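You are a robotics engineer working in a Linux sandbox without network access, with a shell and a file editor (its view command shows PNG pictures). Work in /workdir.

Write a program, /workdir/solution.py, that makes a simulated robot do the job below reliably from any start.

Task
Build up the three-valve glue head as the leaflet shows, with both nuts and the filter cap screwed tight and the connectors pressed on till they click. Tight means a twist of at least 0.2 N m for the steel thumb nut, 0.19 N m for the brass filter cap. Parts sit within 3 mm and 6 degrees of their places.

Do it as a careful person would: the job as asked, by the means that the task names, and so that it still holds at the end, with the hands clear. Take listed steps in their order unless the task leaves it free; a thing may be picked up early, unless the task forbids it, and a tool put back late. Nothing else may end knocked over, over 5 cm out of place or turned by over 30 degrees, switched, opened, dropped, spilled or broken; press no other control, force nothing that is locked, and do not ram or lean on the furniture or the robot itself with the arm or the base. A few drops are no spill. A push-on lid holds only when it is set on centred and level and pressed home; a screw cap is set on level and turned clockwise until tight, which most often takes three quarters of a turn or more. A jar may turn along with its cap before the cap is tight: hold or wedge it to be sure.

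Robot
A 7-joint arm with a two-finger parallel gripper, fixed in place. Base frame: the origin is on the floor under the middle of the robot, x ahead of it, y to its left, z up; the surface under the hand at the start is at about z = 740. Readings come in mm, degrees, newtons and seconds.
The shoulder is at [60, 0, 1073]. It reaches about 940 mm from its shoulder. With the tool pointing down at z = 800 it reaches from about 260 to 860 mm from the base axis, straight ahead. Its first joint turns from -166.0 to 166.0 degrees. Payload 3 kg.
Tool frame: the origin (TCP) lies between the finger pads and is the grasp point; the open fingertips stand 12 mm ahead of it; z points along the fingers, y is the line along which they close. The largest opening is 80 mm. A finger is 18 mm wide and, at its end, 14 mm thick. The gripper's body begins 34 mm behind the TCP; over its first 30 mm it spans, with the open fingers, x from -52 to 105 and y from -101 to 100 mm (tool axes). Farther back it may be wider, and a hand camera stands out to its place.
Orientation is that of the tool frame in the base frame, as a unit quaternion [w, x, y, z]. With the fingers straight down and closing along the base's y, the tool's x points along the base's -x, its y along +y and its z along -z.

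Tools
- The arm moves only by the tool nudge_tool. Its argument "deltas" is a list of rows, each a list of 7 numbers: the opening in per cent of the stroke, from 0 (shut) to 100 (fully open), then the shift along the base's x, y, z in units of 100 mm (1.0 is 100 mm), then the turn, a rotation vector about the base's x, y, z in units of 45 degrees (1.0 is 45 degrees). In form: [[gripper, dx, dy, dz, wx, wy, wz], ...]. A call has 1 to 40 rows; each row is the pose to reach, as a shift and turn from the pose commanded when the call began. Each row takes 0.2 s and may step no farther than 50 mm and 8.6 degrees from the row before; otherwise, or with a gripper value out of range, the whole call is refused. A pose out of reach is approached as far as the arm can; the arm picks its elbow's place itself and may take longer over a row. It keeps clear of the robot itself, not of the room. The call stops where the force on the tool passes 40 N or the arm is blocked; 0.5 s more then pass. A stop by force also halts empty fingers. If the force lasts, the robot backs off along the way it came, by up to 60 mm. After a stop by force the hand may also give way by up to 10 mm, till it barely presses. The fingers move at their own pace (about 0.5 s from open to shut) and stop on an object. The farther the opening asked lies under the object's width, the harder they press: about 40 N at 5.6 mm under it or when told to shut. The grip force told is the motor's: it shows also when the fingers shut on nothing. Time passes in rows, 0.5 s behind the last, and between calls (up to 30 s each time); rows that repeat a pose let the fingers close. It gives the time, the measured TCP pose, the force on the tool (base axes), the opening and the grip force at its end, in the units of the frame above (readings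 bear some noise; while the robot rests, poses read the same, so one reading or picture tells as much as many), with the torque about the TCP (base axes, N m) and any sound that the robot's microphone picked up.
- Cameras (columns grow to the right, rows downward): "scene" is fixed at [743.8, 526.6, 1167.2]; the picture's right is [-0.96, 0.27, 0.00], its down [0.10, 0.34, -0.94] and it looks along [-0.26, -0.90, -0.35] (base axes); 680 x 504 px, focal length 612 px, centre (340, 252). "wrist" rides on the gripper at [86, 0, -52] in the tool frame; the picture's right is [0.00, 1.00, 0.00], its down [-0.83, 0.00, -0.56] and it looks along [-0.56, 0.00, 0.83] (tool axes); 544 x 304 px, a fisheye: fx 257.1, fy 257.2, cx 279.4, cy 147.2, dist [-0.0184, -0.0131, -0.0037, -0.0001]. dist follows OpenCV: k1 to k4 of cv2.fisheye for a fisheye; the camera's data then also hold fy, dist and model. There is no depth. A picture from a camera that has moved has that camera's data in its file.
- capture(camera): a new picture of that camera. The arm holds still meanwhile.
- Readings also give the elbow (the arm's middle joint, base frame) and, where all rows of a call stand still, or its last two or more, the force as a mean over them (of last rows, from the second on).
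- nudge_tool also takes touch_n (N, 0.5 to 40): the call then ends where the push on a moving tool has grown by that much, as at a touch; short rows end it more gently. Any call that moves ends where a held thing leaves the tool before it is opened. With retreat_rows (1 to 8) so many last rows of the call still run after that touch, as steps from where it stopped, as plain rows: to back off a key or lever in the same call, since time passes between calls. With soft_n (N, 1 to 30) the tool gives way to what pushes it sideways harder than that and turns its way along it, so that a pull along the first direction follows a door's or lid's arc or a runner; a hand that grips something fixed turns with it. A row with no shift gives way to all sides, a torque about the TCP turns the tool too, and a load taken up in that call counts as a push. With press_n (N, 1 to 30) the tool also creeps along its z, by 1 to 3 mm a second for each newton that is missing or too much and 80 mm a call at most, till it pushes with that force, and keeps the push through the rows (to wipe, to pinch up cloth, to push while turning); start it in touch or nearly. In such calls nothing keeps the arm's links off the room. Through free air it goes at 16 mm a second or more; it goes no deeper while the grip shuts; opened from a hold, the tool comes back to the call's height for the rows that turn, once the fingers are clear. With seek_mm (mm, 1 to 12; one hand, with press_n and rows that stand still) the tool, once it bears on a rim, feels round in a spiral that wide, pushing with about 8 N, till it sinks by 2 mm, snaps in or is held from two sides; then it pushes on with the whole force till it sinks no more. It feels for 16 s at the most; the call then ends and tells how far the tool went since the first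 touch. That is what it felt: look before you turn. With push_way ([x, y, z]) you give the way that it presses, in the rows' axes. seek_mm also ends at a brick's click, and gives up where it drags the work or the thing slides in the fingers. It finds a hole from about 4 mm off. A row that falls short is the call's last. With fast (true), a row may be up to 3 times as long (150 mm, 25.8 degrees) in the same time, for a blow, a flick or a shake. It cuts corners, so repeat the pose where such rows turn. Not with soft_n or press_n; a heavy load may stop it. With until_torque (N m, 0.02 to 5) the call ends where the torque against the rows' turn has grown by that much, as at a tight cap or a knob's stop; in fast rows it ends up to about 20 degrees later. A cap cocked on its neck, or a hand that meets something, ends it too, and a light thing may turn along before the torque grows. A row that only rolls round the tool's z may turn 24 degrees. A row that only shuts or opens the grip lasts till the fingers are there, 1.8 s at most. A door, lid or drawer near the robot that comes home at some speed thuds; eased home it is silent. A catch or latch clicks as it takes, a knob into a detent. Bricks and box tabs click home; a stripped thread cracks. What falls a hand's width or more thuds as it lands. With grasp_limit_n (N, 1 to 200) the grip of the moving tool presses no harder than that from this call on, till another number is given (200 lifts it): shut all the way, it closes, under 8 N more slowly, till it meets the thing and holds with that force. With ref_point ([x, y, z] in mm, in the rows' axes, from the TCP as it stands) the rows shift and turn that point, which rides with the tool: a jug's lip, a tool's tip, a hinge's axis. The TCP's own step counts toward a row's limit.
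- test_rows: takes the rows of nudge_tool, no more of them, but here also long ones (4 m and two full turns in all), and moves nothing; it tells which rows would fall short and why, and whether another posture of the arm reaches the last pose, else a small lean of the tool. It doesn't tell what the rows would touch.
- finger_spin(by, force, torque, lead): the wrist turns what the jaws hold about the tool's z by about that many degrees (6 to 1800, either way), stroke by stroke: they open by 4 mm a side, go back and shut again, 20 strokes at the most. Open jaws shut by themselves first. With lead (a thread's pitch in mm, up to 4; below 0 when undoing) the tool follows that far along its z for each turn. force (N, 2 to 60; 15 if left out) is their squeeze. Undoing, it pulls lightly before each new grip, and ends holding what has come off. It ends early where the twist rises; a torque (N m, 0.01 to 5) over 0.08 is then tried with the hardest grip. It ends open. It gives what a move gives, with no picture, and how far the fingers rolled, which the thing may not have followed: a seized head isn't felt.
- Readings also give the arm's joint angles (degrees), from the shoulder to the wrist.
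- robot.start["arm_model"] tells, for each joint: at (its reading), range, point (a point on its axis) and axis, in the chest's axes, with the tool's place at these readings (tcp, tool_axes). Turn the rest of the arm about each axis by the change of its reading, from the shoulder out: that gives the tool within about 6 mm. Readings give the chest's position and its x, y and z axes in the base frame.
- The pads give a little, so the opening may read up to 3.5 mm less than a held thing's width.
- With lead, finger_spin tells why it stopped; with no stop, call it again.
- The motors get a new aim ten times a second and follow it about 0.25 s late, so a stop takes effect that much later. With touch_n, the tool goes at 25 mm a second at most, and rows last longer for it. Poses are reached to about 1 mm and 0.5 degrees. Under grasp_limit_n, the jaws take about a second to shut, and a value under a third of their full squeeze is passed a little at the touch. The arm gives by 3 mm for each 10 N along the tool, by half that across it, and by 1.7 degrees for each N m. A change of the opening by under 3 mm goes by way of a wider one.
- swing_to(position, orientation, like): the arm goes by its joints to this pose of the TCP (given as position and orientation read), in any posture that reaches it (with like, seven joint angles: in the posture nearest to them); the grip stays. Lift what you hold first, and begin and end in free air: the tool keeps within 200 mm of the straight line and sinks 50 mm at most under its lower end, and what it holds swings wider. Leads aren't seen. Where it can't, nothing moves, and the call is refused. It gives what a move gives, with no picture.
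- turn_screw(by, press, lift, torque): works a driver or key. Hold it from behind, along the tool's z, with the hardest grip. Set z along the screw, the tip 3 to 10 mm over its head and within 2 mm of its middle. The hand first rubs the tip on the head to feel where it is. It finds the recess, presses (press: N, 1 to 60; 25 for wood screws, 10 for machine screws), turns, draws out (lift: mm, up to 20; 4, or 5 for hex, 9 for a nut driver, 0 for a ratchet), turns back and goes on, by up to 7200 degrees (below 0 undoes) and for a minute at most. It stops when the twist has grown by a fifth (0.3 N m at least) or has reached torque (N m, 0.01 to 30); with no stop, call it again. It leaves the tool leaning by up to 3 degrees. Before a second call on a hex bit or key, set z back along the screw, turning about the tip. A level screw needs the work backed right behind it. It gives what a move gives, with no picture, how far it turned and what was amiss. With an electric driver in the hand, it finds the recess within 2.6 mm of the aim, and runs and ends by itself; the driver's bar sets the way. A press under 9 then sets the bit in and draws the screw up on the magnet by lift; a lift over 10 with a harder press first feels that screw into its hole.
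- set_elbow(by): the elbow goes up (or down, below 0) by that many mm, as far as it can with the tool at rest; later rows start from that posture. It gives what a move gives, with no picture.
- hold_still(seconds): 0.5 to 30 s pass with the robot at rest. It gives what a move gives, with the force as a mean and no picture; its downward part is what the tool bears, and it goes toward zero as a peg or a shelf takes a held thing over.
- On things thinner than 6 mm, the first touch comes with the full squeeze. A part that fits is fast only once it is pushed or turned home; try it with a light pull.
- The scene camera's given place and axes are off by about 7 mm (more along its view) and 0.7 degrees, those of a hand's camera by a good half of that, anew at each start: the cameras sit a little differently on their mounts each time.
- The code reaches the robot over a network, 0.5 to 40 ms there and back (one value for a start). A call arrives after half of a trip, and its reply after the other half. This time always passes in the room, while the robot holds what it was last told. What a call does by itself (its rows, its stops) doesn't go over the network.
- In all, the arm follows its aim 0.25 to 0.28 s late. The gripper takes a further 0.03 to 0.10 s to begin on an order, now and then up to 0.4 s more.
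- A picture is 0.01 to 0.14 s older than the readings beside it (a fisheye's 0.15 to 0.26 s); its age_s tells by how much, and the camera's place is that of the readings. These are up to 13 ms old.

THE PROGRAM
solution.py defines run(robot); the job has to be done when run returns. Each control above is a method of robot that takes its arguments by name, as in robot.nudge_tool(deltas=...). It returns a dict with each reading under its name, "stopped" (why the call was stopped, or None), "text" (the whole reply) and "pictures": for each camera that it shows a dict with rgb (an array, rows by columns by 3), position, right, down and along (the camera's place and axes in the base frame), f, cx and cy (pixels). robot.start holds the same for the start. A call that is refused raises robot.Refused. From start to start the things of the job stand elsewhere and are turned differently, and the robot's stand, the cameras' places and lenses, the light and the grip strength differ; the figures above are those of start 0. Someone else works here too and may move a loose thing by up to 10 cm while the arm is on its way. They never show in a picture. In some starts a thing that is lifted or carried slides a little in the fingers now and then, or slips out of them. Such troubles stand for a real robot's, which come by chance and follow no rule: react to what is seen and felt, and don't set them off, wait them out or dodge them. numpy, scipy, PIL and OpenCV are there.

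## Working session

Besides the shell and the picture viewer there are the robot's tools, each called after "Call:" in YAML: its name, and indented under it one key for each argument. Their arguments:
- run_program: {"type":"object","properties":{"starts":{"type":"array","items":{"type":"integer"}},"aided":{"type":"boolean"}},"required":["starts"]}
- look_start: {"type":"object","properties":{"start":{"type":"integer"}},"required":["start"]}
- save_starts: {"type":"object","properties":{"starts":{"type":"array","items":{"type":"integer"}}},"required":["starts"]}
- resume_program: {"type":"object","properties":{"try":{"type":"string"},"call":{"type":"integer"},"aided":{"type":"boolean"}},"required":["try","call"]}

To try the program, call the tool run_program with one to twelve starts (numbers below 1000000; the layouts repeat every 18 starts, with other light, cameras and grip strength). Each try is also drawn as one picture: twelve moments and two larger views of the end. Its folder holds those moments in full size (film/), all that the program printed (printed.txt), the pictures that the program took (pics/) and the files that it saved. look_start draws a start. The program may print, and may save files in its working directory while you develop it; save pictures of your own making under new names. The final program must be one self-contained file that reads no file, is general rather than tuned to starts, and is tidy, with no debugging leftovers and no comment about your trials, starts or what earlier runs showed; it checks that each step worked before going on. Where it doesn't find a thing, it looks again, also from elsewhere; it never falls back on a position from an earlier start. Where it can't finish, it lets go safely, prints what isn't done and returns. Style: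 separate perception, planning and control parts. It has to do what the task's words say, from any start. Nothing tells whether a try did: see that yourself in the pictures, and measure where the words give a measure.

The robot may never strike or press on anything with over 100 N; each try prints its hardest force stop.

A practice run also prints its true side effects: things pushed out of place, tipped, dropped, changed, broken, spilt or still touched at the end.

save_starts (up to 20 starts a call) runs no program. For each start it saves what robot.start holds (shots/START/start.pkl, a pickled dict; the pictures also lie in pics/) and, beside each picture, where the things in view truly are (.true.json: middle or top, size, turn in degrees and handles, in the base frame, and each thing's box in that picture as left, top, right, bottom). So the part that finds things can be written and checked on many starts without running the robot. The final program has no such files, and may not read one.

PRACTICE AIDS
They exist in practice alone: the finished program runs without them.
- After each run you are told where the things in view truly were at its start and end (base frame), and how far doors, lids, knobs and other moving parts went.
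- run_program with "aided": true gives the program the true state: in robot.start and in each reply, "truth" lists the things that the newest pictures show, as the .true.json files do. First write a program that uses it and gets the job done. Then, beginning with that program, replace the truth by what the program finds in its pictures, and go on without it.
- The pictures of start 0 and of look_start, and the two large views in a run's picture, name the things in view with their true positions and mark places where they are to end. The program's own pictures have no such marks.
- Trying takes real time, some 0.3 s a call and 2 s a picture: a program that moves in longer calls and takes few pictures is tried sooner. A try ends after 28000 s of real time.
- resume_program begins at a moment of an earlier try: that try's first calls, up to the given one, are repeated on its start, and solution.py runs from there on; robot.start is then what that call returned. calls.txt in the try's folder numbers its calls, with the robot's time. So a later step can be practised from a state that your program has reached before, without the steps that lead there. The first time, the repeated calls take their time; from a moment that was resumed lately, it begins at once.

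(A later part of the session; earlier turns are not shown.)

```bash
cd /workdir/dev; cat p4_bench.py p5_plan.py
```

```text
# ----------------------------------------------------------------------------------------------
# Perception: what stands where on the bench
# ----------------------------------------------------------------------------------------------

# Which of the six numbers of a twist are free for a thing on a level, and for one between the pads (tool frame).
ON_LEVEL = np.array([1, 1, 0, 0, 0, 1.0])
BETWEEN_PADS = np.array([1, 0, 1, 0, 1, 0.0])

# How far off a thing may seem to be as long as it is not known how the camera sits.
UNALIGNED = (8, 8, 4, 0.5, 0.5, 1.5)


def bench_bearing(view):
    """The direction in which the view shows the table top within the arm's reach, or None."""
    points = lattice(range(-700, 701, 20), range(-700, 701, 20), [TABLE])
    points = points[np.abs(np.hypot(points[:, 0], points[:, 1]) - 500) < 200]
    pixels = view.project(points)
    green = sample(view.shows('table'), pixels) * view.frames(pixels)
    return bearing(green @ points) if green.sum() > 100 else None


def rough_fit(body, views, others=()):
    """Fits the body to views whose camera is not yet aligned, and gives its share of edges in each view by itself."""
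    fit(body, views, 10 * ON_LEVEL, others, off=8)
    shares = [fit(Body(body.kind, body.pose), [view], UNALIGNED, others, off=6)
              for view in views if view.sees(body.points).mean() > 0.3]
    return np.mean(shares) if shares else 0.0


def find_manifold(views):
    """Seeks the manifold's bright top, then slides the whole shape along it, either way round, to fit the edges."""
    evidence = Evidence('deck', views, [])
    spots = evidence.hints(np.eye(4), 900, 900, TABLE + DECK, lambda p: abs(np.hypot(p[..., 0], p[..., 1]) - 580) < 280)
    best, found = 0.3, None
    for score, deck in evidence.matches(spots, [Rest('deck')], TABLE + DECK)[:4]:
        fit(deck, views, 10 * ON_LEVEL, off=10)
        middle = deck.shape.middle[0]
        for slide, flip in itertools.product(range(-40, 41, 10), (0, 180)):
            body = Body('manifold', deck.pose @ shift(middle + slide) @ turn(Z, flip) @ shift(-middle, 0, -DECK))
            merit = rough_fit(body, views) ** 2 * (score + 0.3)
            if merit > best:
                best, found = merit, body
    return found


def align_camera(close, wide, manifold):
    """Learns how the camera sits, and the manifold's exact place, from close views all round it and wider ones.

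    Gives the share of the manifold's outline that then lies on edges in the close views.
    """
    usable = []
    for view in close:
        trials = [Body('manifold', shift(*offset) @ manifold.pose) for offset in lattice(*[range(-18, 19, 9)] * 2, [0])]
        shares = [fit(body, [view], UNALIGNED, off=6) for body in trials]
        best = trials[int(np.argmax(shares))]
        if fit(best, [view], UNALIGNED) > 0.45:
            view.wobble = inverse(view.pose) @ manifold.pose @ inverse(best.pose) @ view.pose
            usable.append(view)
    if len(usable) < 3:
        return 0.0
    calibrate(usable, [manifold], [15 * ON_LEVEL], spans=(2, 4, 3, 2))
    calibrate(usable + wide, [manifold], [15 * ON_LEVEL], spans=(3, 2, 1.5))
    return fit(manifold, usable, 0 * ON_LEVEL, off=0)


def match_leaflet(views, manifold, poses, margin):
    """The leaflet at that pose at which its lower border best has paper on the inside and table on the outside.

    Also gives the share of the border for which a view shows so.
    """
    def seen(colour, grow):
        half = LEAFLET_HALF_WIDTH + grow
        border = np.vstack([lattice(np.linspace(-half, half, 15), [0], [-grow]),
                            lattice((-half, half), [0], (20, 45, 70))])
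        points = apply(LEAFLET_LEAN, border) @ poses[:, :3, :3].transpose(0, 2, 1) + poses[:, None, :3, 3]
        return np.array([sample(view.shows(colour) * view.free([manifold]), view.project(points),
                                border=cv2.BORDER_CONSTANT) for view in views])

    votes = seen('thing', -margin) * seen('table', margin)
    best = (votes.max(0) + votes.mean(0)).mean(1).argmax()
    return Body('leaflet', poses[best]), votes[:, best].max(0).mean()


def find_leaflet(views, manifold):
    places = np.array([manifold.pose @ shift(*place) for place in lattice(range(-300, 351, 8), range(100, 451, 6))])
    leaflet, share = max((match_leaflet(views, manifold, places @ turn(Z, yaw), 7) for yaw in range(-24, 25, 2)),
                         key=lambda match: match[1])
    return leaflet if share > 0.5 and rough_fit(leaflet, views, [manifold]) > 0.3 else None


def refine_leaflet(views, manifold, leaflet):
    moves = lattice(range(-20, 21, 2), range(-20, 21, 2), np.arange(-3, 3.1, 0.5))
    poses = np.array([leaflet.pose @ shift(x, y) @ turn(Z, yaw) for x, y, yaw in moves])
    return match_leaflet(views, manifold, poses, 3)[0]


def map_ground(views, frame, known):
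    """Heights over the table, on a 5 mm grid in the frame, of the walls and of whatever else no known body explains.

    A room is convex, so there is no wall between the robot and the table top that was seen.
    Also gives where on that grid a part may lie.
    """
    pitch = 5
    size = np.array(Room.SIZE) // pitch
    cells = lattice(range(size[0]), range(size[1]), [0]) * pitch + (*Room.LOW + pitch / 2, 0)
    layers = [np.dstack([view.shows('table'), view.shows('thing')]) * view.free(known)[..., None] for view in views]

    def votes(height):
        points = apply(frame, cells + height * Z).reshape(*size, 3)
        return sum(sample(layer, view.project(points), border=cv2.BORDER_CONSTANT) > 0.6
                   for view, layer in zip(views, layers))

    def hull(spots):
        return cv2.fillConvexPoly(np.zeros(size, np.uint8), cv2.convexHull(np.int32(spots[:, ::-1])), 1) > 0

    green, other = np.moveaxis(votes(0), 2, 0)
    labels = ndimage.label(ndimage.binary_opening(green > 2 * other, iterations=3))[0]
    top = np.argwhere(labels == 1 + np.bincount(labels.ravel(), minlength=2)[1:].argmax())
    stand = (apply(inverse(frame), SHOULDER + 200 * spokes(12))[:, :2] - Room.LOW) / pitch
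    clutter = (other > 0) & hull(top)
    bulky = ndimage.binary_dilation(ndimage.binary_opening(clutter & (green == 0), iterations=7), iterations=5)
    ground = np.zeros(size)
    for seen, assumed, breadth in ((0, 30, 2), (30, 60, 2), (60, 120, 5), (120, 280, 7)):
        clutter = ndimage.binary_opening(clutter & (votes(seen)[..., 0] == 0), iterations=breadth)
        ground[clutter] = assumed
    ground[~hull(np.vstack([top, stand]))] = 1000
    return ground, ndimage.binary_erosion(hull(top), iterations=2) & ~bulky


def look_alikes(body):
    """The body, and poses of it that a rough match of silhouettes does not tell from its own."""
    moves = [np.eye(4)]
    if body.kind in ('bar', 'rack'):
        moves += [shift(x) for x in (-20, -10, 10, 20)]
    elif body.kind in PERIODS and tilt_of(body.pose) % 170 < 20:
        moves += [turn(Z, yaw) for yaw in (90, 180, 270)]
    return [Body(body.kind, body.pose @ move) for move in moves]


def refit(body, views, others, starts, doubt, frame=None):
    """The best fit of the body from several first poses, and the share of its outline that found an edge."""
    trials = [Body(body.kind, start) for start in starts]
    shares = [fit(trial, views, doubt, others, off=3, frame=frame) for trial in trials]
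    best = int(np.argmax(np.array(shares) - 0.05 * (np.arange(len(shares)) > 0)))
    return trials[best], shares[best]


def slide_in_hand(body, view, others):
    """How a held body has slid between the pads, as a twist in the tool's frame; None if it is not to be made out.

    Where nothing near its supposed pose fits, it is sought at every turn about the line along which the fingers close.
    """
    def trial(move, doubt=(1.5, 0.7, 1.5, 0.1, 3, 0.5)):
        frame = view.tool @ move
        moved = Body(body.kind, frame @ inverse(view.tool) @ body.pose)
        share = fit(moved, [view], doubt, others, frame=frame)
        return share, twist_of(inverse(view.tool) @ moved.pose @ inverse(body.pose) @ view.tool) * BETWEEN_PADS

    still = trial(np.eye(4), (1, 0.7, 1, 0.1, 0.5, 0.5))[0]
    near = [trial(shift(x, 0, z) @ turn(Y, pitch))
            for x, z, pitch in lattice((-5, 0, 5), (-4, 0, 4, 8), range(-24, 25, 8))]
    merits = [share - 0.003 * abs(slide[4]) - 0.02 * np.linalg.norm(slide[:3]) for share, slide in near]
    if max(merits) > max(0.35, still + 0.1):
        return near[np.argmax(merits)][1]
    if still > 0.38:
        return np.zeros(6)
    middle = shift(*apply(inverse(view.tool), body.middle))
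    far = [trial(shift(x, 0, z) @ middle @ turn(Y, pitch) @ inverse(middle))
           for x, z, pitch in lattice((-5, 0, 5), (-5, 0, 5), range(0, 360, 8))]
    share, slide = max(near + far, key=lambda entry: entry[0])
    return slide if share > 0.48 else None


class Bench:
    """What is known of the things on the bench.

    fitted: the bodies on their seats, by kind and number of the seat.
    suspects: bodies at which pictures hinted without showing them for sure, each with its merit.
    phantoms: bodies that were seen where the fingers then found nothing, or where they cannot go.
    """
    SEARCH_ORDER = ('bar', 'cap', 'tube', 'seal', 'rack', 'coil', 'connector', 'nut', 'filter', 'plunger')
    CONVINCING, LIKELY, CONFIRMING, SUSPICIOUS = 0.45, 0.32, 0.27, 0.2

    def __init__(self, manifold, leaflet, views):
        self.manifold, self.leaflet, self.leaflet_home = manifold, leaflet, leaflet.middle
        self.loose, self.fitted, self.suspects, self.phantoms = [], {}, [], []
        self.chart(views)

    @property
    def bodies(self):
        return [self.manifold, self.leaflet, *self.loose, *self.fitted.values()]

    @property
    def unfitted(self):
        return [step for step in STEPS if step not in self.fitted]

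    def besides(self, body):
        return [other for other in self.bodies if other is not body]

    def chart(self, views):
        self.ground, self.top = map_ground(views, self.manifold.pose, self.bodies)

    def room(self, without=None):
        return Room(self.manifold.pose, self.ground, self.besides(without))

    def seat(self, kind, index):
        if kind == 'connector' and ('coil', index) in self.fitted:
            return self.fitted['coil', index].pose @ SOCKET
        return self.manifold.pose @ PARTS[kind].seats[index]

    def built_up_to(self, kind):
        """What will stand on the bench for good when the turn has come for the last part of the kind."""
        earlier = STEPS[:STEPS.index((kind, len(PARTS[kind].seats) - 1))]
        fitted = [Body(step[0], self.seat(*step)) for step in earlier]
        return [self.manifold, self.leaflet, *self.of_kind('rack'), *fitted]

    def add(self, body):
        """Counts the body as loose, and strikes from the map the patch that it made there while it was unknown."""
        cells = lattice(*map(range, self.top.shape)) * 5 + Room.LOW
        middle = apply(inverse(self.manifold.pose), body.middle)
        near = np.linalg.norm(cells - middle[:2], axis=1) < body.shape.radius + 35
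        self.ground[near.reshape(self.top.shape) & self.top] = 0
        self.loose.append(body)

    def on_table(self, points):
        """Which points are over the free table top and within the arm's reach."""
        cells = (apply(inverse(self.manifold.pose), points)[..., :2] - Room.LOW) // 5
        cells = np.clip(cells.astype(int), 0, np.subtract(self.top.shape, 1))
        return self.top[cells[..., 0], cells[..., 1]] & (np.linalg.norm((points - SHOULDER)[..., :2], axis=-1) < 930)

    def over_head(self, point):
        """Whether the point is over the manifold or close beside it."""
        return self.manifold.clearance([np.r_[point[:2], TABLE]]) < 10

    def of_kind(self, kind):
        return [b for b in self.loose if b.kind == kind]

    def missing(self, kind):
        count = len(PARTS[kind].seats) if kind in PARTS else 1
        return count - sum(b.kind == kind for b in self.bodies)

    def is_clear(self, body):
        """Whether the body's core lies outside all that is known."""
        core = (body.points + 2 * body.middle) / 3
        return all(other.clearance(core) > 0 for other in self.bodies + self.phantoms)

    def confirm(self, body, views):
        """Takes the exact place of a loose body from the views. False if they don't show it there."""
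        others = self.besides(body)
        evidence, trials = Evidence(body.kind, views, others), look_alikes(body)
        merits = [evidence.merit(trial, fit(trial, views, (2, 2, 0, 0, 0, 4), others)) for trial in trials]
        best = int(np.argmax(np.array(merits) - 0.05 * (np.arange(len(trials)) > 0)))
        if merits[best] > self.CONFIRMING:
            body.pose = trials[best].pose
        return merits[best] > self.CONFIRMING

    def review(self, views):
        """Forgets the loose things that the views have in plain sight and do not show where they were."""
        for body in list(self.loose):
            clear = [view for view in views if view.scale(body.middle) > 0.7
                     and view.sees(body.points[body.points[:, 2] >= body.middle[2]], self.besides(body)).mean() > 0.9]
            if clear and not self.confirm(body, clear):
                self.loose.remove(body)

    def candidates(self, kind, views, area, spins):
        """Bodies of the kind that the views show on the table in the area, each with its merit."""
        evidence = Evidence(kind, views, self.bodies)
        rests = [Rest(kind, spin) for spin in spins]
        spots = evidence.hints(*area, TABLE + np.mean([rest.height for rest in rests]), self.on_table)
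        tried, found = [], []
        for _, match in evidence.matches(spots, rests):
            same = any(np.linalg.norm(match.middle - b.middle) < 5 and abs(match.pose[2] - b.pose[2]).max() < 0.1
                       for b in tried)
            if not same and len(tried) < 3 * len(rests) + 3 * self.missing(kind):
                tried.append(match)
                for body in look_alikes(match):
                    if fit(body, views, (5, 5, 0, 0, 0, 10), self.bodies, off=4) > 0.3:
                        merit = evidence.merit(body, fit(body, views, 3 * ON_LEVEL, self.bodies))
                        found.append((merit - 0.05 * (tilt_of(body.pose) > 135), body))
        return found

    def perched(self, kind, views, frame, halves):
        """Bodies of the kind, lying or leaning on anything, that the views show in a rectangle; each with its merit."""
        edges, tried, found = StrayEdges(kind, views, [*self.bodies, Body('screws', self.manifold.pose)]), [], []
        for body in edges.matches(frame, halves, self.room().support):
            if len(tried) < 16 and all(np.linalg.norm(body.points - points, axis=1).mean() > 6 for points in tried):
                tried.append(body.points)
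                edges.draw(body)
                fit(body, views, (3, 3, 3, 10, 10, 10), self.bodies)
                found.append((2.3 * fit(body, views, (2, 2, 2, 5, 5, 5), self.bodies) * edges.support(body), body))
        return found

    def weigh(self, candidates):
        """Adds the convincing candidates, as long as any are missing, and keeps the doubtful ones in mind."""
        for merit, body in sorted(candidates, key=lambda entry: -entry[0]):
            if merit > self.SUSPICIOUS and self.missing(body.kind) and self.is_clear(body):
                if merit > self.CONVINCING:
                    self.add(body)
                else:
                    self.suspects.append((merit, body))

    def suspected(self, kind, least=0.0):
        """The suspects of the kind that nothing known rules out, the likeliest first."""
        ranked = sorted(self.suspects, key=lambda entry: -entry[0])
        return [body for merit, body in ranked if body.kind == kind and merit > least and self.is_clear(body)]

    def search(self, views, area, tumbled=False):
        """Adds the missing things that the views show on the table in the area (a frame and two half widths)."""
        for kind in self.SEARCH_ORDER:
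            if kind == 'plunger':
                self.stock_rack(views)
            spins = [np.eye(4)] * (kind != 'plunger') + (PARTS[kind].lies if tumbled and kind in PARTS else [])
            if views and spins and self.missing(kind):
                self.weigh(self.candidates(kind, views, area, spins))

    def stock_rack(self, views):
        for rack, slot in itertools.product(self.of_kind('rack'), RACK_SLOTS):
            body = Body('plunger', rack.pose @ slot)
            if self.missing('plunger') and all(distance(b.pose, body.pose) > 10 for b in self.of_kind('plunger')):
                if fit(body, views, ON_LEVEL, self.bodies, off=2) > 0.5:
                    self.loose.append(body)

    def on_seat(self, kind, index, views):
        """The part as the views show it on or just over its seat, or None. A coil may be turned on its tube."""
        seat, yaws = self.seat(kind, index), sorted(range(-48, 49, 8), key=abs) if kind == 'coil' else [0]
        starts = [seat @ shift(z=up) @ turn(Z, yaw) for yaw, up in lattice(yaws, (0, 4, 8, 12))]
        body, share = refit(Body(kind, seat), views, self.bodies, starts, (0.5, 0.5, 3, 1.5, 1.5, 4), seat)
        return body if share > self.CONVINCING and body.place[2] > seat[2, 3] - 3 else None

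    def sits_right(self, body, index):
        error = twist_of(inverse(self.seat(body.kind, index)) @ body.pose)
        twisted = body.kind in PERIODS and abs(error[5]) > 2.5
        return not twisted and np.linalg.norm(error[:3]) < 2.2 and np.linalg.norm(error[3:5]) < 4.5

    def enter(self, body, index):
        """Counts the body as fitted. A coil keeps the turn that it was seen to have, for its connector's sake."""
        seat = self.seat(body.kind, index)
        twist = twist_of(inverse(seat) @ body.pose)[5] if body.kind == 'coil' else 0
        self.fitted[body.kind, index] = Body(body.kind, seat @ turn(Z, twist))

    def review_coils(self, views):
        """Counts those coils as loose again that the views show to have been knocked askew."""
        for index in range(len(VALVES)):
            coil = self.fitted.pop(('coil', index))
            seen = self.on_seat('coil', index, views)
            if seen and not self.sits_right(seen, index):
                self.loose.append(seen)
            else:
                self.enter(seen or coil, index)

    def locate_coil(self, index, view, held):
        coil, doubt = self.fitted['coil', index], (0.5, 0.5, 0.2, 0.2, 0.2, 2)
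        seen, share = refit(coil, [view], [*self.besides(coil), held], [coil.pose], doubt, coil.pose)
        if share > 0.4:
            coil.pose = seen.pose


# ----------------------------------------------------------------------------------------------
# Planning: reach, room, routes and grasps
# ----------------------------------------------------------------------------------------------

SHOULDER = np.array([60.0, 0.0, 1073.0])
UPPER_ARM, FOREARM, WRIST_BACK, WRIST_ASIDE = 326.6, 392.8, 207.0, 88.0
DOWN = np.diag([-1.0, 1.0, -1.0, 1.0])
ROLL_RANGE = (-207.0, 117.0)
CEILING = TABLE + 520
BITE, SNUG, LEEWAY = 6.0, 8.0, 2.0

# The arm's outer links as balls: how far each lies along the forearm and along the sixth joint's axis from the wrist.
BALL_RADIUS = 53.0
FOREARM_BALLS = np.array([(0, -3), (0, 40), (0, 80), (60, 0), (60, 65), (120, 0), (120, 50), (180, 15), (240, 0)])


def stance_of(pose):
    """A tool pose as six numbers: its place, its lean from straight down and its roll, near the last joint's angle."""
    along, joint = pose[:3, 2], Posture(pose).last_joint
    lean = unit([along[1], -along[0], 0]) * angle_between(along, -Z)
    roll = bearing(pose[:3, 3] - SHOULDER) - yaw_of(turn(lean, -1) @ pose @ DOWN)
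    return np.r_[pose[:3, 3], lean[:2], joint + wrap(roll - joint)]


def pose_of(stance):
    yaw = bearing(stance[:3] - SHOULDER) - stance[5]
    return shift(*stance[:3]) @ turn([*stance[3:5], 0], 1) @ turn(Z, yaw) @ DOWN


class Posture:
    """The arm at a tool pose with its elbow up; or, given the last joint's reading, as it really stands.

    stretch: the distance from shoulder to wrist. bend: how much more steeply than the forearm the tool points down.
    """

    def __init__(self, pose, last_joint=None):
        along = pose[:3, 2]
        flange = pose[:3, 3] - WRIST_BACK * along
        ahead = unit(np.cross(along, np.cross(flange - SHOULDER, along)))
        for _ in range(3):
            line = flange - WRIST_ASIDE * ahead - SHOULDER
            stretch, out = np.linalg.norm(line), unit(line * (1, 1, 0))
            dip = np.arccos(np.clip((stretch ** 2 + FOREARM ** 2 - UPPER_ARM ** 2) / (2 * stretch * FOREARM), -1, 1))
            slope, pitch = bearing([line @ out, line[2]]) - np.degrees(dip) - 12, bearing([along @ out, along[2]])
            angle = np.radians(max(slope, pitch + 15))
            forearm = np.cos(angle) * out + np.sin(angle) * Z
            ahead = unit(forearm - (forearm @ along) * along)
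        if last_joint is not None:
            ahead = -(pose @ turn(Z, -last_joint))[:3, 0]
        wrist = flange - WRIST_ASIDE * ahead
        self.last_joint = wrap(45 - bearing(-ahead @ pose[:3, :3])) - 45
        self.stretch, self.bend = np.linalg.norm(wrist - SHOULDER), slope - pitch
        self.balls = np.vstack([wrist + FOREARM_BALLS @ [-forearm, np.cross(ahead, along)],
                                flange + np.outer((0, 40, 80), along)])


def strain(pose):
    """How awkward a tool pose is for the arm: 0 at ease, infinite out of reach."""
    posture = Posture(pose)
    stretch, bend, roll, twist = posture.stretch, posture.bend, posture.last_joint, abs(posture.last_joint + 45)
    if not (200 < stretch < UPPER_ARM + FOREARM - 1.5 and bend > -15 and ROLL_RANGE[0] < roll < ROLL_RANGE[1]):
        return np.inf
    excess = np.maximum(0, [260 - stretch, stretch - 690, stretch - 706, 15 - bend, twist - 115, twist - 142])
    return float(excess @ (0.5, 0.5, 2, 0.5, 0.25, 1.5))


class Room:
    """The heights of all that stands on and round the bench, as a map in the manifold's frame with 1 mm cells."""
    LOW, SIZE = np.array([-800, -700]), (1600, 1300)
    MARGINS = {6: 0.0, 4: 4.0, 2: 16.0, 1: 30.0, 0: 45.0}
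    TRAVEL_MARGIN, TALLEST_LOOSE = 10, 50.0
    ARM_MARGIN, LEAST_ARM_MARGIN = 35.0, 7.0
    BLOCKS = lattice(range(-22, 23), range(-22, 23)).astype(int)

    def __init__(self, frame, ground, bodies):
        self.frame, self.back = frame, inverse(frame)
        self.heights = cv2.resize(np.float32(ground), self.SIZE[::-1], interpolation=cv2.INTER_NEAREST)
        self.layers = {}
        for body in bodies:
            for solid in body.shape.solids:
                self.stamp(solid, self.back @ body.pose)

    def stamp(self, solid, pose):
        corners = apply(pose, solid.corners)
        spots = corners[:, :2] - self.LOW
        low = np.clip(np.floor(spots.min(0)).astype(int), 0, np.subtract(self.SIZE, 1))
        high = np.clip(np.ceil(spots.max(0)).astype(int) + 1, low + 1, self.SIZE)
        inside = np.zeros(high - low, np.uint8)
        cv2.fillConvexPoly(inside, cv2.convexHull(np.int32((spots - low)[:, ::-1] * 16)), 1, cv2.LINE_8, 4)
        x, y = np.ogrid[low[0]:high[0], low[1]:high[1]]
        roof = np.full(inside.shape, corners[:, 2].max())
        for plane in solid.planes:
            normal = pose[:3, :3] @ plane[:3]
            if normal[2] > 0.3:
                offset = plane[3] + normal @ (pose[:3, 3] - (*self.LOW, 0))
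                roof = np.minimum(roof, (offset - normal[0] * x - normal[1] * y) / normal[2])
        patch = self.heights[low[0]:high[0], low[1]:high[1]]
        np.maximum(patch, roof * inside, out=patch)

    def grown(self, margin):
        if margin not in self.layers:
            disc = cv2.getStructuringElement(cv2.MORPH_ELLIPSE, (2 * margin + 1,) * 2)
            self.layers[margin] = cv2.dilate(self.heights, disc)
        return self.layers[margin]

    def cloud(self, pose, points):
        """The map cells and the heights of points that ride with the tool."""
        local = apply(self.back @ pose, points)
        cells = np.clip((local[:, :2] - self.LOW + 0.5).astype(int), 0, np.subtract(self.SIZE, 1))
        return tuple(cells.T), local[:, 2]

    def support(self, points):
        """The height of what a thing would come to lie on at the points, not counting a graze."""
        return cv2.erode(self.heights, np.ones((3, 3), np.uint8))[self.cloud(np.eye(4), points)[0]]

    def coarse(self):
        return self.heights.reshape(self.SIZE[0] // 4, 4, -1, 4).max((1, 3))

    def under(self, balls):
        """For each of the arm's balls and each 4 mm block round it: the level distance and the height over it."""
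        local = apply(self.back, balls)
        blocks = ((local[:, None, :2] - self.LOW) // 4).astype(int) + self.BLOCKS
        tops = self.coarse[tuple(np.moveaxis(np.clip(blocks, 0, np.subtract(self.coarse.shape, 1)), 2, 0))]
        return 4 * np.hypot(*self.BLOCKS.T), local[:, 2:] - tops

    def arm_gap(self, balls):
        aside, over = self.under(balls)
        return np.hypot(aside, np.maximum(over, 0)).min() - BALL_RADIUS

    def cramp(self, pose, points):
        """A cost that grows as the way straight down to the pose gets narrow; infinite where it is blocked."""
        cells, heights = self.cloud(pose, points)
        cost = np.inf
        for margin in sorted(self.MARGINS):
            if (self.grown(margin)[cells] > heights).any():
                break
            cost = self.MARGINS[margin]
        gap = self.arm_gap(Posture(pose).balls) if cost < np.inf else 0
        return cost + 2 * max(0.0, self.ARM_MARGIN - gap) if gap > self.LEAST_ARM_MARGIN + 2 else np.inf

    def safe_height(self, pose, points):
        """The least height of the tool at which it can travel there, also over a part that was moved unseen."""
        cells, heights = self.cloud(pose, points)
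        hand = (np.maximum(self.grown(self.TRAVEL_MARGIN)[cells], self.TALLEST_LOOSE) - heights).max()
        aside, over = self.under(Posture(pose).balls)
        dome = (BALL_RADIUS + self.ARM_MARGIN) ** 2 - aside ** 2
        return pose[2, 3] + max(hand + self.TRAVEL_MARGIN, (np.sqrt(dome[dome > 0]) - over[:, dome > 0]).max())

    def ease(self, top, spots):
        """For spots on the table top (a mask with 5 mm cells): the room round them, and how handy they are."""
        heights, cells = self.heights[::5, ::5], tuple(np.array(self.cloud(np.eye(4), spots)[0]) // 5)
        room, headroom = (5 * cv2.distanceTransform(np.uint8(free), cv2.DIST_L2, 5)[cells]
                          for free in ((heights < 2) & top, heights < 110))
        awkward = np.maximum(0, abs(np.hypot(*(spots - SHOULDER)[:, :2].T) - 520) - 90)
        return room, np.minimum(room, 140) + 0.4 * np.minimum(headroom, 220) - 0.5 * awkward

    def clearings(self, top, near):
        """A few spots on the table top with much room round them and at an easy reach."""
        spots = apply(self.frame, np.pad(np.argwhere(top) * 5 + self.LOW, ((0, 0), (0, 1))))
        room, merit = self.ease(top, spots)
        merit = np.where(room > 40, merit - 0.04 * np.linalg.norm(spots - near, axis=1), -np.inf)
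        chosen = []
        while len(chosen) < 4 and merit.max(initial=-np.inf) > -np.inf:
            chosen.append(spots[merit.argmax()])
            merit[np.linalg.norm(spots - chosen[-1], axis=1) < 70] = -np.inf
        return chosen


def drawn_in(stance, pull):
    out = (stance[:3] - SHOULDER) * (1, 1, 0)
    return stance - np.r_[unit(out) * np.clip(np.linalg.norm(out) - 300, 0, pull), 0, 0, 0]


def route(start, goal, room, points):
    """Legs from start to goal: straight up, across no higher than need be, straight down. None if there is no way.

    Where the straight way across is blocked, it is drawn in toward the robot: in its middle, or all along.
    """
    a, b = stance_of(start), stance_of(goal)
    ways = [[a, b]]
    for pull in (80, 160, 260):
        ways += [[a, drawn_in((a + b) / 2, pull), b], [a, drawn_in(a, pull), drawn_in(b, pull), b]]
    for way in map(np.array, ways):
        steps = np.abs(np.diff(way, axis=0)).T
        marks = np.r_[0, np.cumsum(np.hypot(*steps[:2]) + 4 * np.hypot(*steps[3:5]) + 2 * steps[5])]
        if marks[-1] < 6:
            return [[start, goal]]
        along = np.linspace(0, marks[-1], int(marks[-1] / 10) + 2)
        stances = np.transpose([np.interp(along, marks, column) for column in way.T])
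        needs = np.array([room.safe_height(pose_of(s), points) for s in stances])
        slope = 0.7 * np.maximum(0, np.abs(along - along[:, None]) - 25)
        stances[:, 2] = np.maximum(stances[:, 2], (needs - slope).max(1))
        across = [pose_of(s) for s in stances]
        if stances[:, 2].max() < CEILING and all(np.isfinite(strain(p)) for p in across[2:-2]):
            return [[start, across[0]], across, [across[-1], goal]]
    return None


def outlook(camera, target, span, roll, pitch):
    """The tool pose from which the hand camera sees the target from so far off, clear of the fingers.

    camera: its pose in the tool frame. pitch: how far the hand tips to make it look more steeply down.
    """
    pose = turn(Z, bearing(target - SHOULDER) - roll) @ turn(Y, pitch) @ DOWN
    return shift(*target - apply(pose @ camera, span * unit([0, -0.08, 1]))) @ pose
```

```bash
cd /workdir/dev; cat p5b_grasp.py; cat vw.py t79.py lg.sh
```

```text
def fanned(kind):
    """The turns about its z that leave a part the same."""
    return [turn(Z, yaw) for yaw in range(0, 360, PERIODS.get(kind, 5))]


@functools.lru_cache(None)
def holds_of(kind):
    """Each way to hold a kind of part, as the tool's pose in its frame and the grip; from above first."""
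    holds = []
    for lean, grip in itertools.product(sorted(range(-180, 180, 5), key=abs), PARTS[kind].grips):
        hold = grip.frame @ turn(Y, lean) @ DOWN @ shift(z=-BITE)
        if SHAPES[kind].clearance(apply(hold, hand_points(round(grip.width + SNUG)))).min() > LEEWAY:
            holds.append((hold, grip))
    return holds


def slant(pose):
    """The cost of a tool pose that leans, or whose fingers do not close along a level line."""
    lean, skew = angle_between(pose[:3, 2], -Z), abs(angle_between(pose[:3, 1], Z) - 90)
    return 0.6 * lean + 3 * skew if lean < 56 and skew < 16 else np.inf


def nearest_rest(kind, pose):
    """The rest into which a part settles from the pose, as its tilt, and how far it has to tip for that."""
    def tip(spin):
        return angle_between(spin[2, :3], pose[2, :3]) if kind in PERIODS else abs(tilt_of(spin) - tilt_of(pose))

    spin = min([np.eye(4)] * (kind != 'plunger') + PARTS[kind].lies, key=tip)
    return tilt_of(spin), tip(spin)


class Grasp:
    """A pose of the tool at a part, with the opening of the fingers there and its cost."""

    def __init__(self, pose=None, opening=0, cost=np.inf):
        self.pose, self.opening, self.cost = pose, opening, cost


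class Transfer:
    """One carry of a body: its grip, the tool's pose in its frame, and the grasps where it is taken and left."""

    def __init__(self, body=None, grip=None, hold=None, take=Grasp(), leave=Grasp()):
        self.body, self.grip, self.hold, self.take, self.leave = body, grip, hold, take, leave
        self.cost = take.cost + leave.cost


class Shove:
    """The shut fingertips bear on a point of a body and slide it along the table by the move."""
    OPENING = 2

    def __init__(self, body, contact, move):
        self.body, self.contact, self.move, self.start = body, contact, move, Grasp()

    def course(self, share=1.0):
        """The poses through which the body slides and turns over so much of the move."""
        shape, step, contact, poses = self.body.shape, share * self.move / 8, self.contact, [self.body.pose]
        for _ in range(8):
            lever = (contact - apply(poses[-1], shape.middle)) * (1, 1, 0)
            spin = np.degrees(np.cross(lever, step)[2] / (lever @ lever + (0.55 * shape.radius) ** 2))
            poses.append(shift(*contact + step) @ turn(Z, spin) @ shift(*-contact) @ poses[-1])
            contact = contact + step
        return poses


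def top_spots(body, inset):
    """The middle of the body's top, and spots all round it a little inside its edge."""
    top = body.points[body.points[:, 2] > body.points[:, 2].max() - 2]
    middle = np.r_[(top.min(0) + top.max(0))[:2] / 2, top[:, 2].max()]
    rays = (top[np.unique((top @ spokes(8).T).argmax(0))] - middle) * (1, 1, 0)
    lengths = np.linalg.norm(rays, axis=1)
    return [middle, *(middle + ray * max(0.6, 1 - inset / length) for ray, length in zip(rays, lengths) if length > 6)]


def skew_of(kind, grip, hold):
    """By how much the pads are out of square with the part's sides."""
    closing = hold[:3, 1]
    square = grip.frame[:3, 1] if kind in PERIODS else closing * (1, 1, 0)
    return 90 - abs(90 - angle_between(square, closing))


def fingertips(pose, width):
    """The height of the lowest corner of either finger's end, taken so far apart."""
    corners = apply(pose, lattice((-9, 9), (-1, 1), [12]) * (1, width / 2, 1))
    return corners[:, 2].reshape(2, 2).min(0)


class Planner:
    """Plans how a loose body gets to its seat. barred: tool poses that have proved to be out of reach."""
    DETOUR = 200.0

    def __init__(self, bench, body, seat, barred):
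        self.bench, self.body, self.seat, self.barred = bench, body, seat, barred
        self.kind, self.part = body.kind, PARTS[body.kind]
        self.room = bench.room(without=body)
        yaws = (0, 10, -10, 20, -20) if self.kind in PERIODS else (0,)
        self.skews = [lattice(yaws, cants) for cants in ((0,), (5, -5, 10, -10, 15, -15))]

    def plan(self):
        """A transfer straight to the seat, or else one that leaves the part lying better."""
        best = self.direct()
        return best if best.body else self.aside()

    def aside(self):
        """A transfer to a clearing, gripped squarely if may be."""
        best = self.by_way_of_table(self.skews[0])
        return best if best.body else self.by_way_of_table(self.skews[1])

    def allows(self, pose):
        return not any(distance(pose, bar) < 30 and np.linalg.norm(gap(pose, bar)[1]) < 9 for bar in self.barred)

    def choose(self, options, width, plays, roll=-45.0, pull=0.03):
        """The best grasp among poses with their costs. plays: how much wider than the part the fingers may open."""
        best = Grasp()
        options = [(cost + slant(pose), pose) for cost, pose in options]
        options = [(cost + strain(pose) + pull * abs(Posture(pose).last_joint - roll), pose)
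                   for cost, pose in options if cost < np.inf]
        for cost, pose in sorted(options, key=lambda option: option[0]):
            if cost >= best.cost:
                break
            if self.allows(pose):
                for rank, play in enumerate(plays):
                    opening = round(width + play)
                    total = cost + 8 * rank + self.room.cramp(pose, hand_points(opening))
                    if total < best.cost and self.room.safe_height(pose, hand_points(opening)) < CEILING:
                        best = Grasp(pose, opening, total)
        return best

    def taking(self, hold, grip, skews=((0, 0),)):
        """The best grasp with the hold where the part is, and the hold that it gives with the fingertips kept clear.

        skews: by how much the hand may come askew to the part, turned about the upright and canted to one side.
        """
        best, floor = Grasp(), self.body.points[:, 2].min() + 1.8
        poses = [pose for pose in (self.body.pose @ spin @ hold for spin in fanned(self.kind)) if pose[2, 2] < -0.5]
        for yaw, cant in skews:
            plays = (SNUG + 0.7 * abs(yaw) + 0.3 * abs(cant),) if yaw or cant else (2 * SNUG, SNUG)
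            options = []
            for pose in poses if 4 * abs(yaw) + 3 * abs(cant) < best.cost else ():
                pivot = shift(*apply(pose, BITE * Z))
                pose = pivot @ turn(Z, yaw) @ turn(np.cross(pose[:3, 1], Z), cant) @ inverse(pivot) @ pose
                lift = max(0.0, floor - fingertips(pose, grip.width + plays[0] + 2 * FINGER).min())
                bites = fingertips(pose, grip.width).max() + lift < pivot[2, 3] - 1.5
                if bites and not (yaw and self.grazes(pose, grip.width + plays[0])):
                    options.append((grip.cost + 2 * lift + 4 * abs(yaw), shift(z=lift) @ pose))
            best = min(best, self.choose(options, grip.width, plays), key=lambda grasp: grasp.cost)
        return best, None if best.pose is None else inverse(self.body.pose) @ best.pose

    def grazes(self, pose, opening):
        points = apply(inverse(self.body.pose) @ pose, hand_points(round(opening)))
        return self.body.shape.clearance(points[np.linalg.norm(points, axis=1) < 90]).min() < LEEWAY / 2

    def seating(self, hold, grip, roll):
        """The best grasp with which the part, so held, is put on its seat."""
        pressed = self.part.thread or self.kind == 'connector'
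        if skew_of(self.kind, grip, hold) > 4 or pressed and angle_between(hold[:3, 2], -Z) > 2.5:
            return Grasp()
        options = [(0.0, self.seat @ spin @ hold) for spin in fanned(self.kind)]
        return self.choose(options, grip.width, (SNUG, SNUG - 3), *((-160.0, 0.15) if self.part.thread else (roll,)))

    def direct(self):
        best = Transfer()
        for hold, grip in holds_of(self.kind):
            if slant(hold) + grip.cost < best.cost:
                take, held = self.taking(hold, grip)
                if take.cost + slant(hold) < best.cost:
                    leave = self.seating(held, grip, stance_of(take.pose)[5])
                    best = min(best, Transfer(self.body, grip, held, take, leave), key=lambda t: t.cost)
        return best

    def lowerings(self, hold, grip):
        """Tool poses over the origin from which the part, so held, settles on a level, with their costs."""
        found = []
        for lean in range(-55, 56, 5):
            tool = turn(Y, lean) @ DOWN
            tilt, tip = nearest_rest(self.kind, tool @ inverse(hold))
            height = -apply(tool @ inverse(hold), self.body.shape.corners)[:, 2].min()
            fall = max(0.0, 1.5 - height - apply(tool, hand_points(round(grip.width)))[:, 2].min())
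            if fall < 9:
                cost = self.DETOUR + 150 * round(tilt / 90) + 3 * (tip + fall) + 200 * (tip > 21)
                found.append((cost, shift(z=height + fall) @ tool))
        return sorted(found, key=lambda option: option[0] + slant(option[1]))

    def laying(self, hold, grip):
        """The best grasp with which the part, so held, is set down where there is room, as upright as may be."""
        best = Grasp()
        for cost, tool in self.lowerings(hold, grip):
            if cost + slant(tool) < best.cost:
                poses = [(rank, shift(*spot) @ turn(Z, yaw) @ tool)
                         for rank, spot in enumerate(self.clearings) for yaw in range(0, 360, 15)]
                options = [(cost + 4 * rank + self.prospect(pose @ inverse(hold)), pose) for rank, pose in poses]
                leave = self.choose(options, grip.width, (2 * SNUG + skew_of(self.kind, grip, hold) / 3,))
                best = min(best, leave, key=lambda grasp: grasp.cost)
        return best

    def proven_laying(self, hold, grip):
        """The best laying from which the part can then go straight to its seat; the best of all if there is none."""
        chooser = copy.copy(self)
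        chooser.barred = list(self.barred)
        first = leave = chooser.laying(hold, grip)
        while leave.pose is not None and len(chooser.barred) < len(self.barred) + 16:
            if self.supposing(pose=leave.pose @ inverse(hold)).direct().body:
                return leave
            chooser.barred.append(leave.pose)
            leave = chooser.laying(hold, grip)
        return first

    def by_way_of_table(self, skews):
        options, best = [], Transfer()
        for hold, grip in holds_of(self.kind):
            take, held = self.taking(hold, grip, skews)
            for cost, tool in self.lowerings(held, grip)[:1] if take.cost < np.inf else ():
                options.append((take.cost + cost + slant(tool), grip, held, take))
        for least, grip, held, take in sorted(options, key=lambda option: option[0]):
            if least < best.cost:
                best = min(best, Transfer(self.body, grip, held, take, self.laying(held, grip)), key=lambda t: t.cost)
        return best

    def within_grasp(self, limit=np.inf):
        return any(self.taking(hold, grip, skews)[0].cost < limit
                   for skews in self.skews for hold, grip in holds_of(self.kind))

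    def supposing(self, bodies=None, pose=None):
        """A planner for the part among other bodies, or at another pose."""
        other = copy.copy(self)
        other.body = self.body if pose is None else Body(self.kind, pose)
        other.room = self.room if bodies is None else Room(self.room.frame, self.bench.ground, bodies)
        return other

    def hindrance(self):
        """The nearest loose part without which this one could be gripped, or None."""
        others = self.bench.besides(self.body)
        movable = [body for body in others if body in self.bench.loose and body.kind not in ('rack', 'plunger')]
        for body in sorted(movable, key=lambda body: distance(body.pose, self.body.pose)):
            rest = [other for other in others if other is not body]
            if distance(body.pose, self.body.pose) < 260 and self.supposing(rest).within_grasp():
                return body
        return None

    def easing(self):
        """A short push on the leaflet's near corner, back and inward, after which the part can be gripped; or None."""
        leaflet = self.bench.leaflet
        side = np.sign(apply(inverse(leaflet.pose), self.body.middle)[0])
        spot = apply(leaflet.pose, (side * (LEAFLET_HALF_WIDTH - 20), -14, 5))
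        shove = Shove(leaflet, spot, leaflet.pose[:3, :3] @ (-23 * side, 40, 0))
        moved = Body('leaflet', shove.course(0.85)[-1])
        rest = [body for body in self.bench.besides(self.body) if body is not leaflet]
        strayed = np.linalg.norm(moved.middle - self.bench.leaflet_home)
        if strayed < 42 and self.supposing([*rest, moved]).within_grasp():
            return shove if self.aim(shove, self.touches(spot), self.bench.room(without=leaflet)) else None
        return None

    def shoving(self, inset=12.0):
        """A drag on the part's top that takes it to where it can be gripped, or else to where there is more room.

        Also tells which of the two it is. A bar that stands on its edge is tipped over by it.
        """
        body, spots, fallback = self.body, top_spots(self.body, inset), None
        moves = [turn(Z, yaw_of(self.room.frame) + heading)[:3, 0] * length
                 for length, heading in lattice((20, 40, 80), range(0, 360, 30))]
        if body.kind == 'bar' and tilt_of(body.pose) > 70:
            moves = [side * 35 * unit(body.pose[:3, 2] * (1, 1, 0)) for side in (1, -1)]
        starts = [self.touches(spot + 1.5 * Z) for spot in spots]
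        options = [(Shove(body, spot, move), poses) for spot, poses in zip(spots, starts) for move in moves if poses]
        goals = np.reshape([apply(shove.course()[-1], body.shape.middle) for shove, _ in options], (-1, 3))
        costs = [0.2 * np.linalg.norm(shove.move) + 0.5 * poses[0].cost for shove, poses in options]
        gains = self.room.ease(self.bench.top, goals)[1] - costs
        for k in np.argsort(-gains):
            shove, poses = options[k]
            rubs = [np.count_nonzero(self.room.grown(1)[self.room.cloud(pose @ inverse(body.pose), body.points)[0]] > 1)
                    for pose in shove.course()]
            if max(rubs) <= rubs[0] and not rubs[-1] and self.aim(shove, poses, self.room):
                there = self.supposing(pose=shove.course()[-1])
                if any(there.taking(hold, grip)[0].cost < 150 for hold, grip in holds_of(self.kind)):
                    return shove, True
                fallback = fallback or shove
        return fallback, False

    def touches(self, spot):
        """The best poses in which the lowest edge of the shut fingertips is at the spot."""
        found, points = [], hand_points(Shove.OPENING)
        for lean, yaw in lattice(range(-54, 55, 3), range(0, 360, 10)):
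            tool = turn(Z, yaw_of(self.room.frame) + yaw) @ turn(Y, lean) @ DOWN
            pose = shift(*spot - apply(tool, (-9 * np.sign(lean), 0, 12))) @ tool
            cost = slant(pose) + self.whole_room.cramp(pose, points)
            if cost < np.inf and self.allows(pose):
                found.append(Grasp(pose, Shove.OPENING, cost + strain(pose)))
        return sorted((start for start in found if start.cost < np.inf), key=lambda start: start.cost)[:30]

    @staticmethod
    def aim(shove, starts, room):
        """Gives the shove that start from which the hand has the most room on its way. False if there is none."""
        for start in starts:
            if start.cost < shove.start.cost:
                way = [shift(*share * shove.move) @ start.pose for share in np.linspace(0.1, 1, 7)]
                cost = start.cost + strain(way[-1]) + max(room.cramp(pose, hand_points(start.opening)) for pose in way)
                shove.start = min(shove.start, Grasp(start.pose, start.opening, cost), key=lambda grasp: grasp.cost)
        return shove.start.cost < np.inf

    def whole_room(self):
        return self.bench.room()

    def clearings(self):
        return self.room.clearings(self.bench.top, self.body.place)

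    def upright_holds(self):
        return [(hold, grip) for hold, grip in holds_of(self.kind)
                if slant(hold) < 1 and self.seating(hold, grip, -45.0).cost < np.inf]

    def prospect(self, pose):
        """How awkward it will be to take the part again from the pose."""
        if tilt_of(pose) > 45:
            tipping = shift(*pose[:3, 3]) @ turn(Z, bearing(pose[:3, 2])) @ turn(Y, 45) @ DOWN
            return min(100.0, strain(tipping))
        if self.kind not in PERIODS:
            return 0.0
        return min([100.0] + [grip.cost + strain(pose @ spin @ hold)
                              for hold, grip in self.upright_holds for spin in fanned(self.kind)])


def free_sweep(room, pose, points):
    """The longest span of rolls through which the upright hand turns at the pose without touching anything."""
    rolls = np.arange(-170.0, 81.0, 5.0)
    stance = stance_of(pose)[:5]
    free = [room.cramp(pose_of(np.r_[stance, roll]), points) <= Room.MARGINS[4] for roll in rolls]
    labels, count = ndimage.label(free)
    if not count:
        return 0.0, 0.0
    span = rolls[labels == 1 + np.bincount(labels)[1:].argmax()]
    return span[0], span[-1]
exec(open('/workdir/dev/d_head.py').read())
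def lv(run,n):
    f='/workdir/runs/%s/v%03d.pkl'%(run,n);r=pickle.load(open(f,'rb'));m=Mount();m.correction,m.zoom=r['mount'];v=mkview(f,m)
    v.bodies=[Body(k,p) for k,p in r['bodies'] or []];v.held=r['held'] and Body(r['held'][0],v.tool@inverse(r['held'][1]));v.who=r['who'];return v
if __name__=='__main__':
    ims=[];sc=float(os.environ.get('SC',2));h=int(os.environ.get('H',90))
    for n in sys.argv[2:]:
        v=lv(sys.argv[1],int(n));B=[v.held] if v.held else v.bodies[:1]+v.bodies[2:]
        if os.environ.get('RAW'): B=[]
        im=overlay(v,B,sc,(v.held.middle if v.held else apply(v.tool,(0,0,50)),h) if h else None,v.bodies+B).copy()
        cv2.putText(im,n+' '+v.who[:14],(3,14),0,.5,(0,255,255),1);ims.append(im)
    grid(ims,int(os.environ.get('C',4)))
def lcp(run,call):
    r=pickle.load(open('/workdir/runs/%s/cp%d.pkl'%(run,call),'rb'))
    b=Bench.__new__(Bench);b.manifold=Body('manifold',r['man']);b.leaflet=Body('leaflet',r['leaf']);b.loose=[Body(k,p) for k,p in r['loose']]
    b.fitted={k:Body(k[0],p) for k,p in r['fitted'].items()};b.ground=np.float64(r['ground']);b.top=r['top'];b.mount=r['mount'];b.suspects=[];b.leaflet_home=b.leaflet.middle;b.phantoms=[];return b
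def lvs(run,ns,b):
    V=[lv(run,n) for n in ns]
    for v in V: v.mount.correction,v.mount.zoom=b.mount
    return V
def picture(bench,f=.4):
    im=np.uint8(np.clip(np.sqrt(bench.room().heights)*13,0,255));im=cv2.cvtColor(im,cv2.COLOR_GRAY2BGR)
    im[...,1]=np.maximum(im[...,1],60*cv2.resize(np.uint8(bench.top),Room.SIZE[::-1],interpolation=0))
    return cv2.resize(np.ascontiguousarray(im.transpose(1,0,2)[::-1]),None,fx=f,fy=f,interpolation=cv2.INTER_AREA)
__name__='x';exec(open('vw.py').read())
import re
def views_between(run,a,b):
    return [int(m[2]) for m in (re.match(r'\[ *(\d+).*view v(\d+)',l) for l in open('/workdir/runs/%s/log.txt'%run)) if m and a<=int(m[1])<=b]
if __name__=='x' and len(sys.argv)>1 and sys.argv[1]=='go':
    ims=[]
    for run,a,b,p in (('038_start84',1495,1505,(294,22,22)),('038_start85',1022,1036,(149,170,20)),('038_start85',1050,1064,(329,27,20)),('038_start85',1078,1098,(333,6,21)),('038_start89',996,1012,(177,184,20)),('038_start90',1274,1292,(172,-191,22))):
        B=lcp(run,0) if 0 else None;N=views_between(run,a,b)[-5:];row=[]
        for n in N:
            v=lv(run,n);c=v.held.middle if v.held else apply(v.bodies[0].pose,p);h=int(34*v.scale(c));im=overlay(v,[],3,(c,h));im=cv2.resize(im,(230,230));cv2.putText(im,run[-2:]+' %d'%n,(3,14),0,.5,(0,255,255),1);row.append(im)
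        ims+=row+[np.zeros((230,230,3),np.uint8)]*(5-len(row))
    grid(ims,5)
#!/bin/bash
# lg.sh RUN FROMCALL TOCALL [grep -v pattern]
sed 's/^\[ *\([0-9]*\) *[0-9]*s\]/\1/; s/  */ /g; s/\. / /g; s/\.\]/]/g; s/-0\b/0/g; s/\[ /[/g' /workdir/runs/$1/log.txt | awk -v a=$2 -v b=$3 '$1>=a && $1<=b' | grep -v "settle<" | grep -Ev "${4:-^$}" | cut -c1-${W:-190}
```

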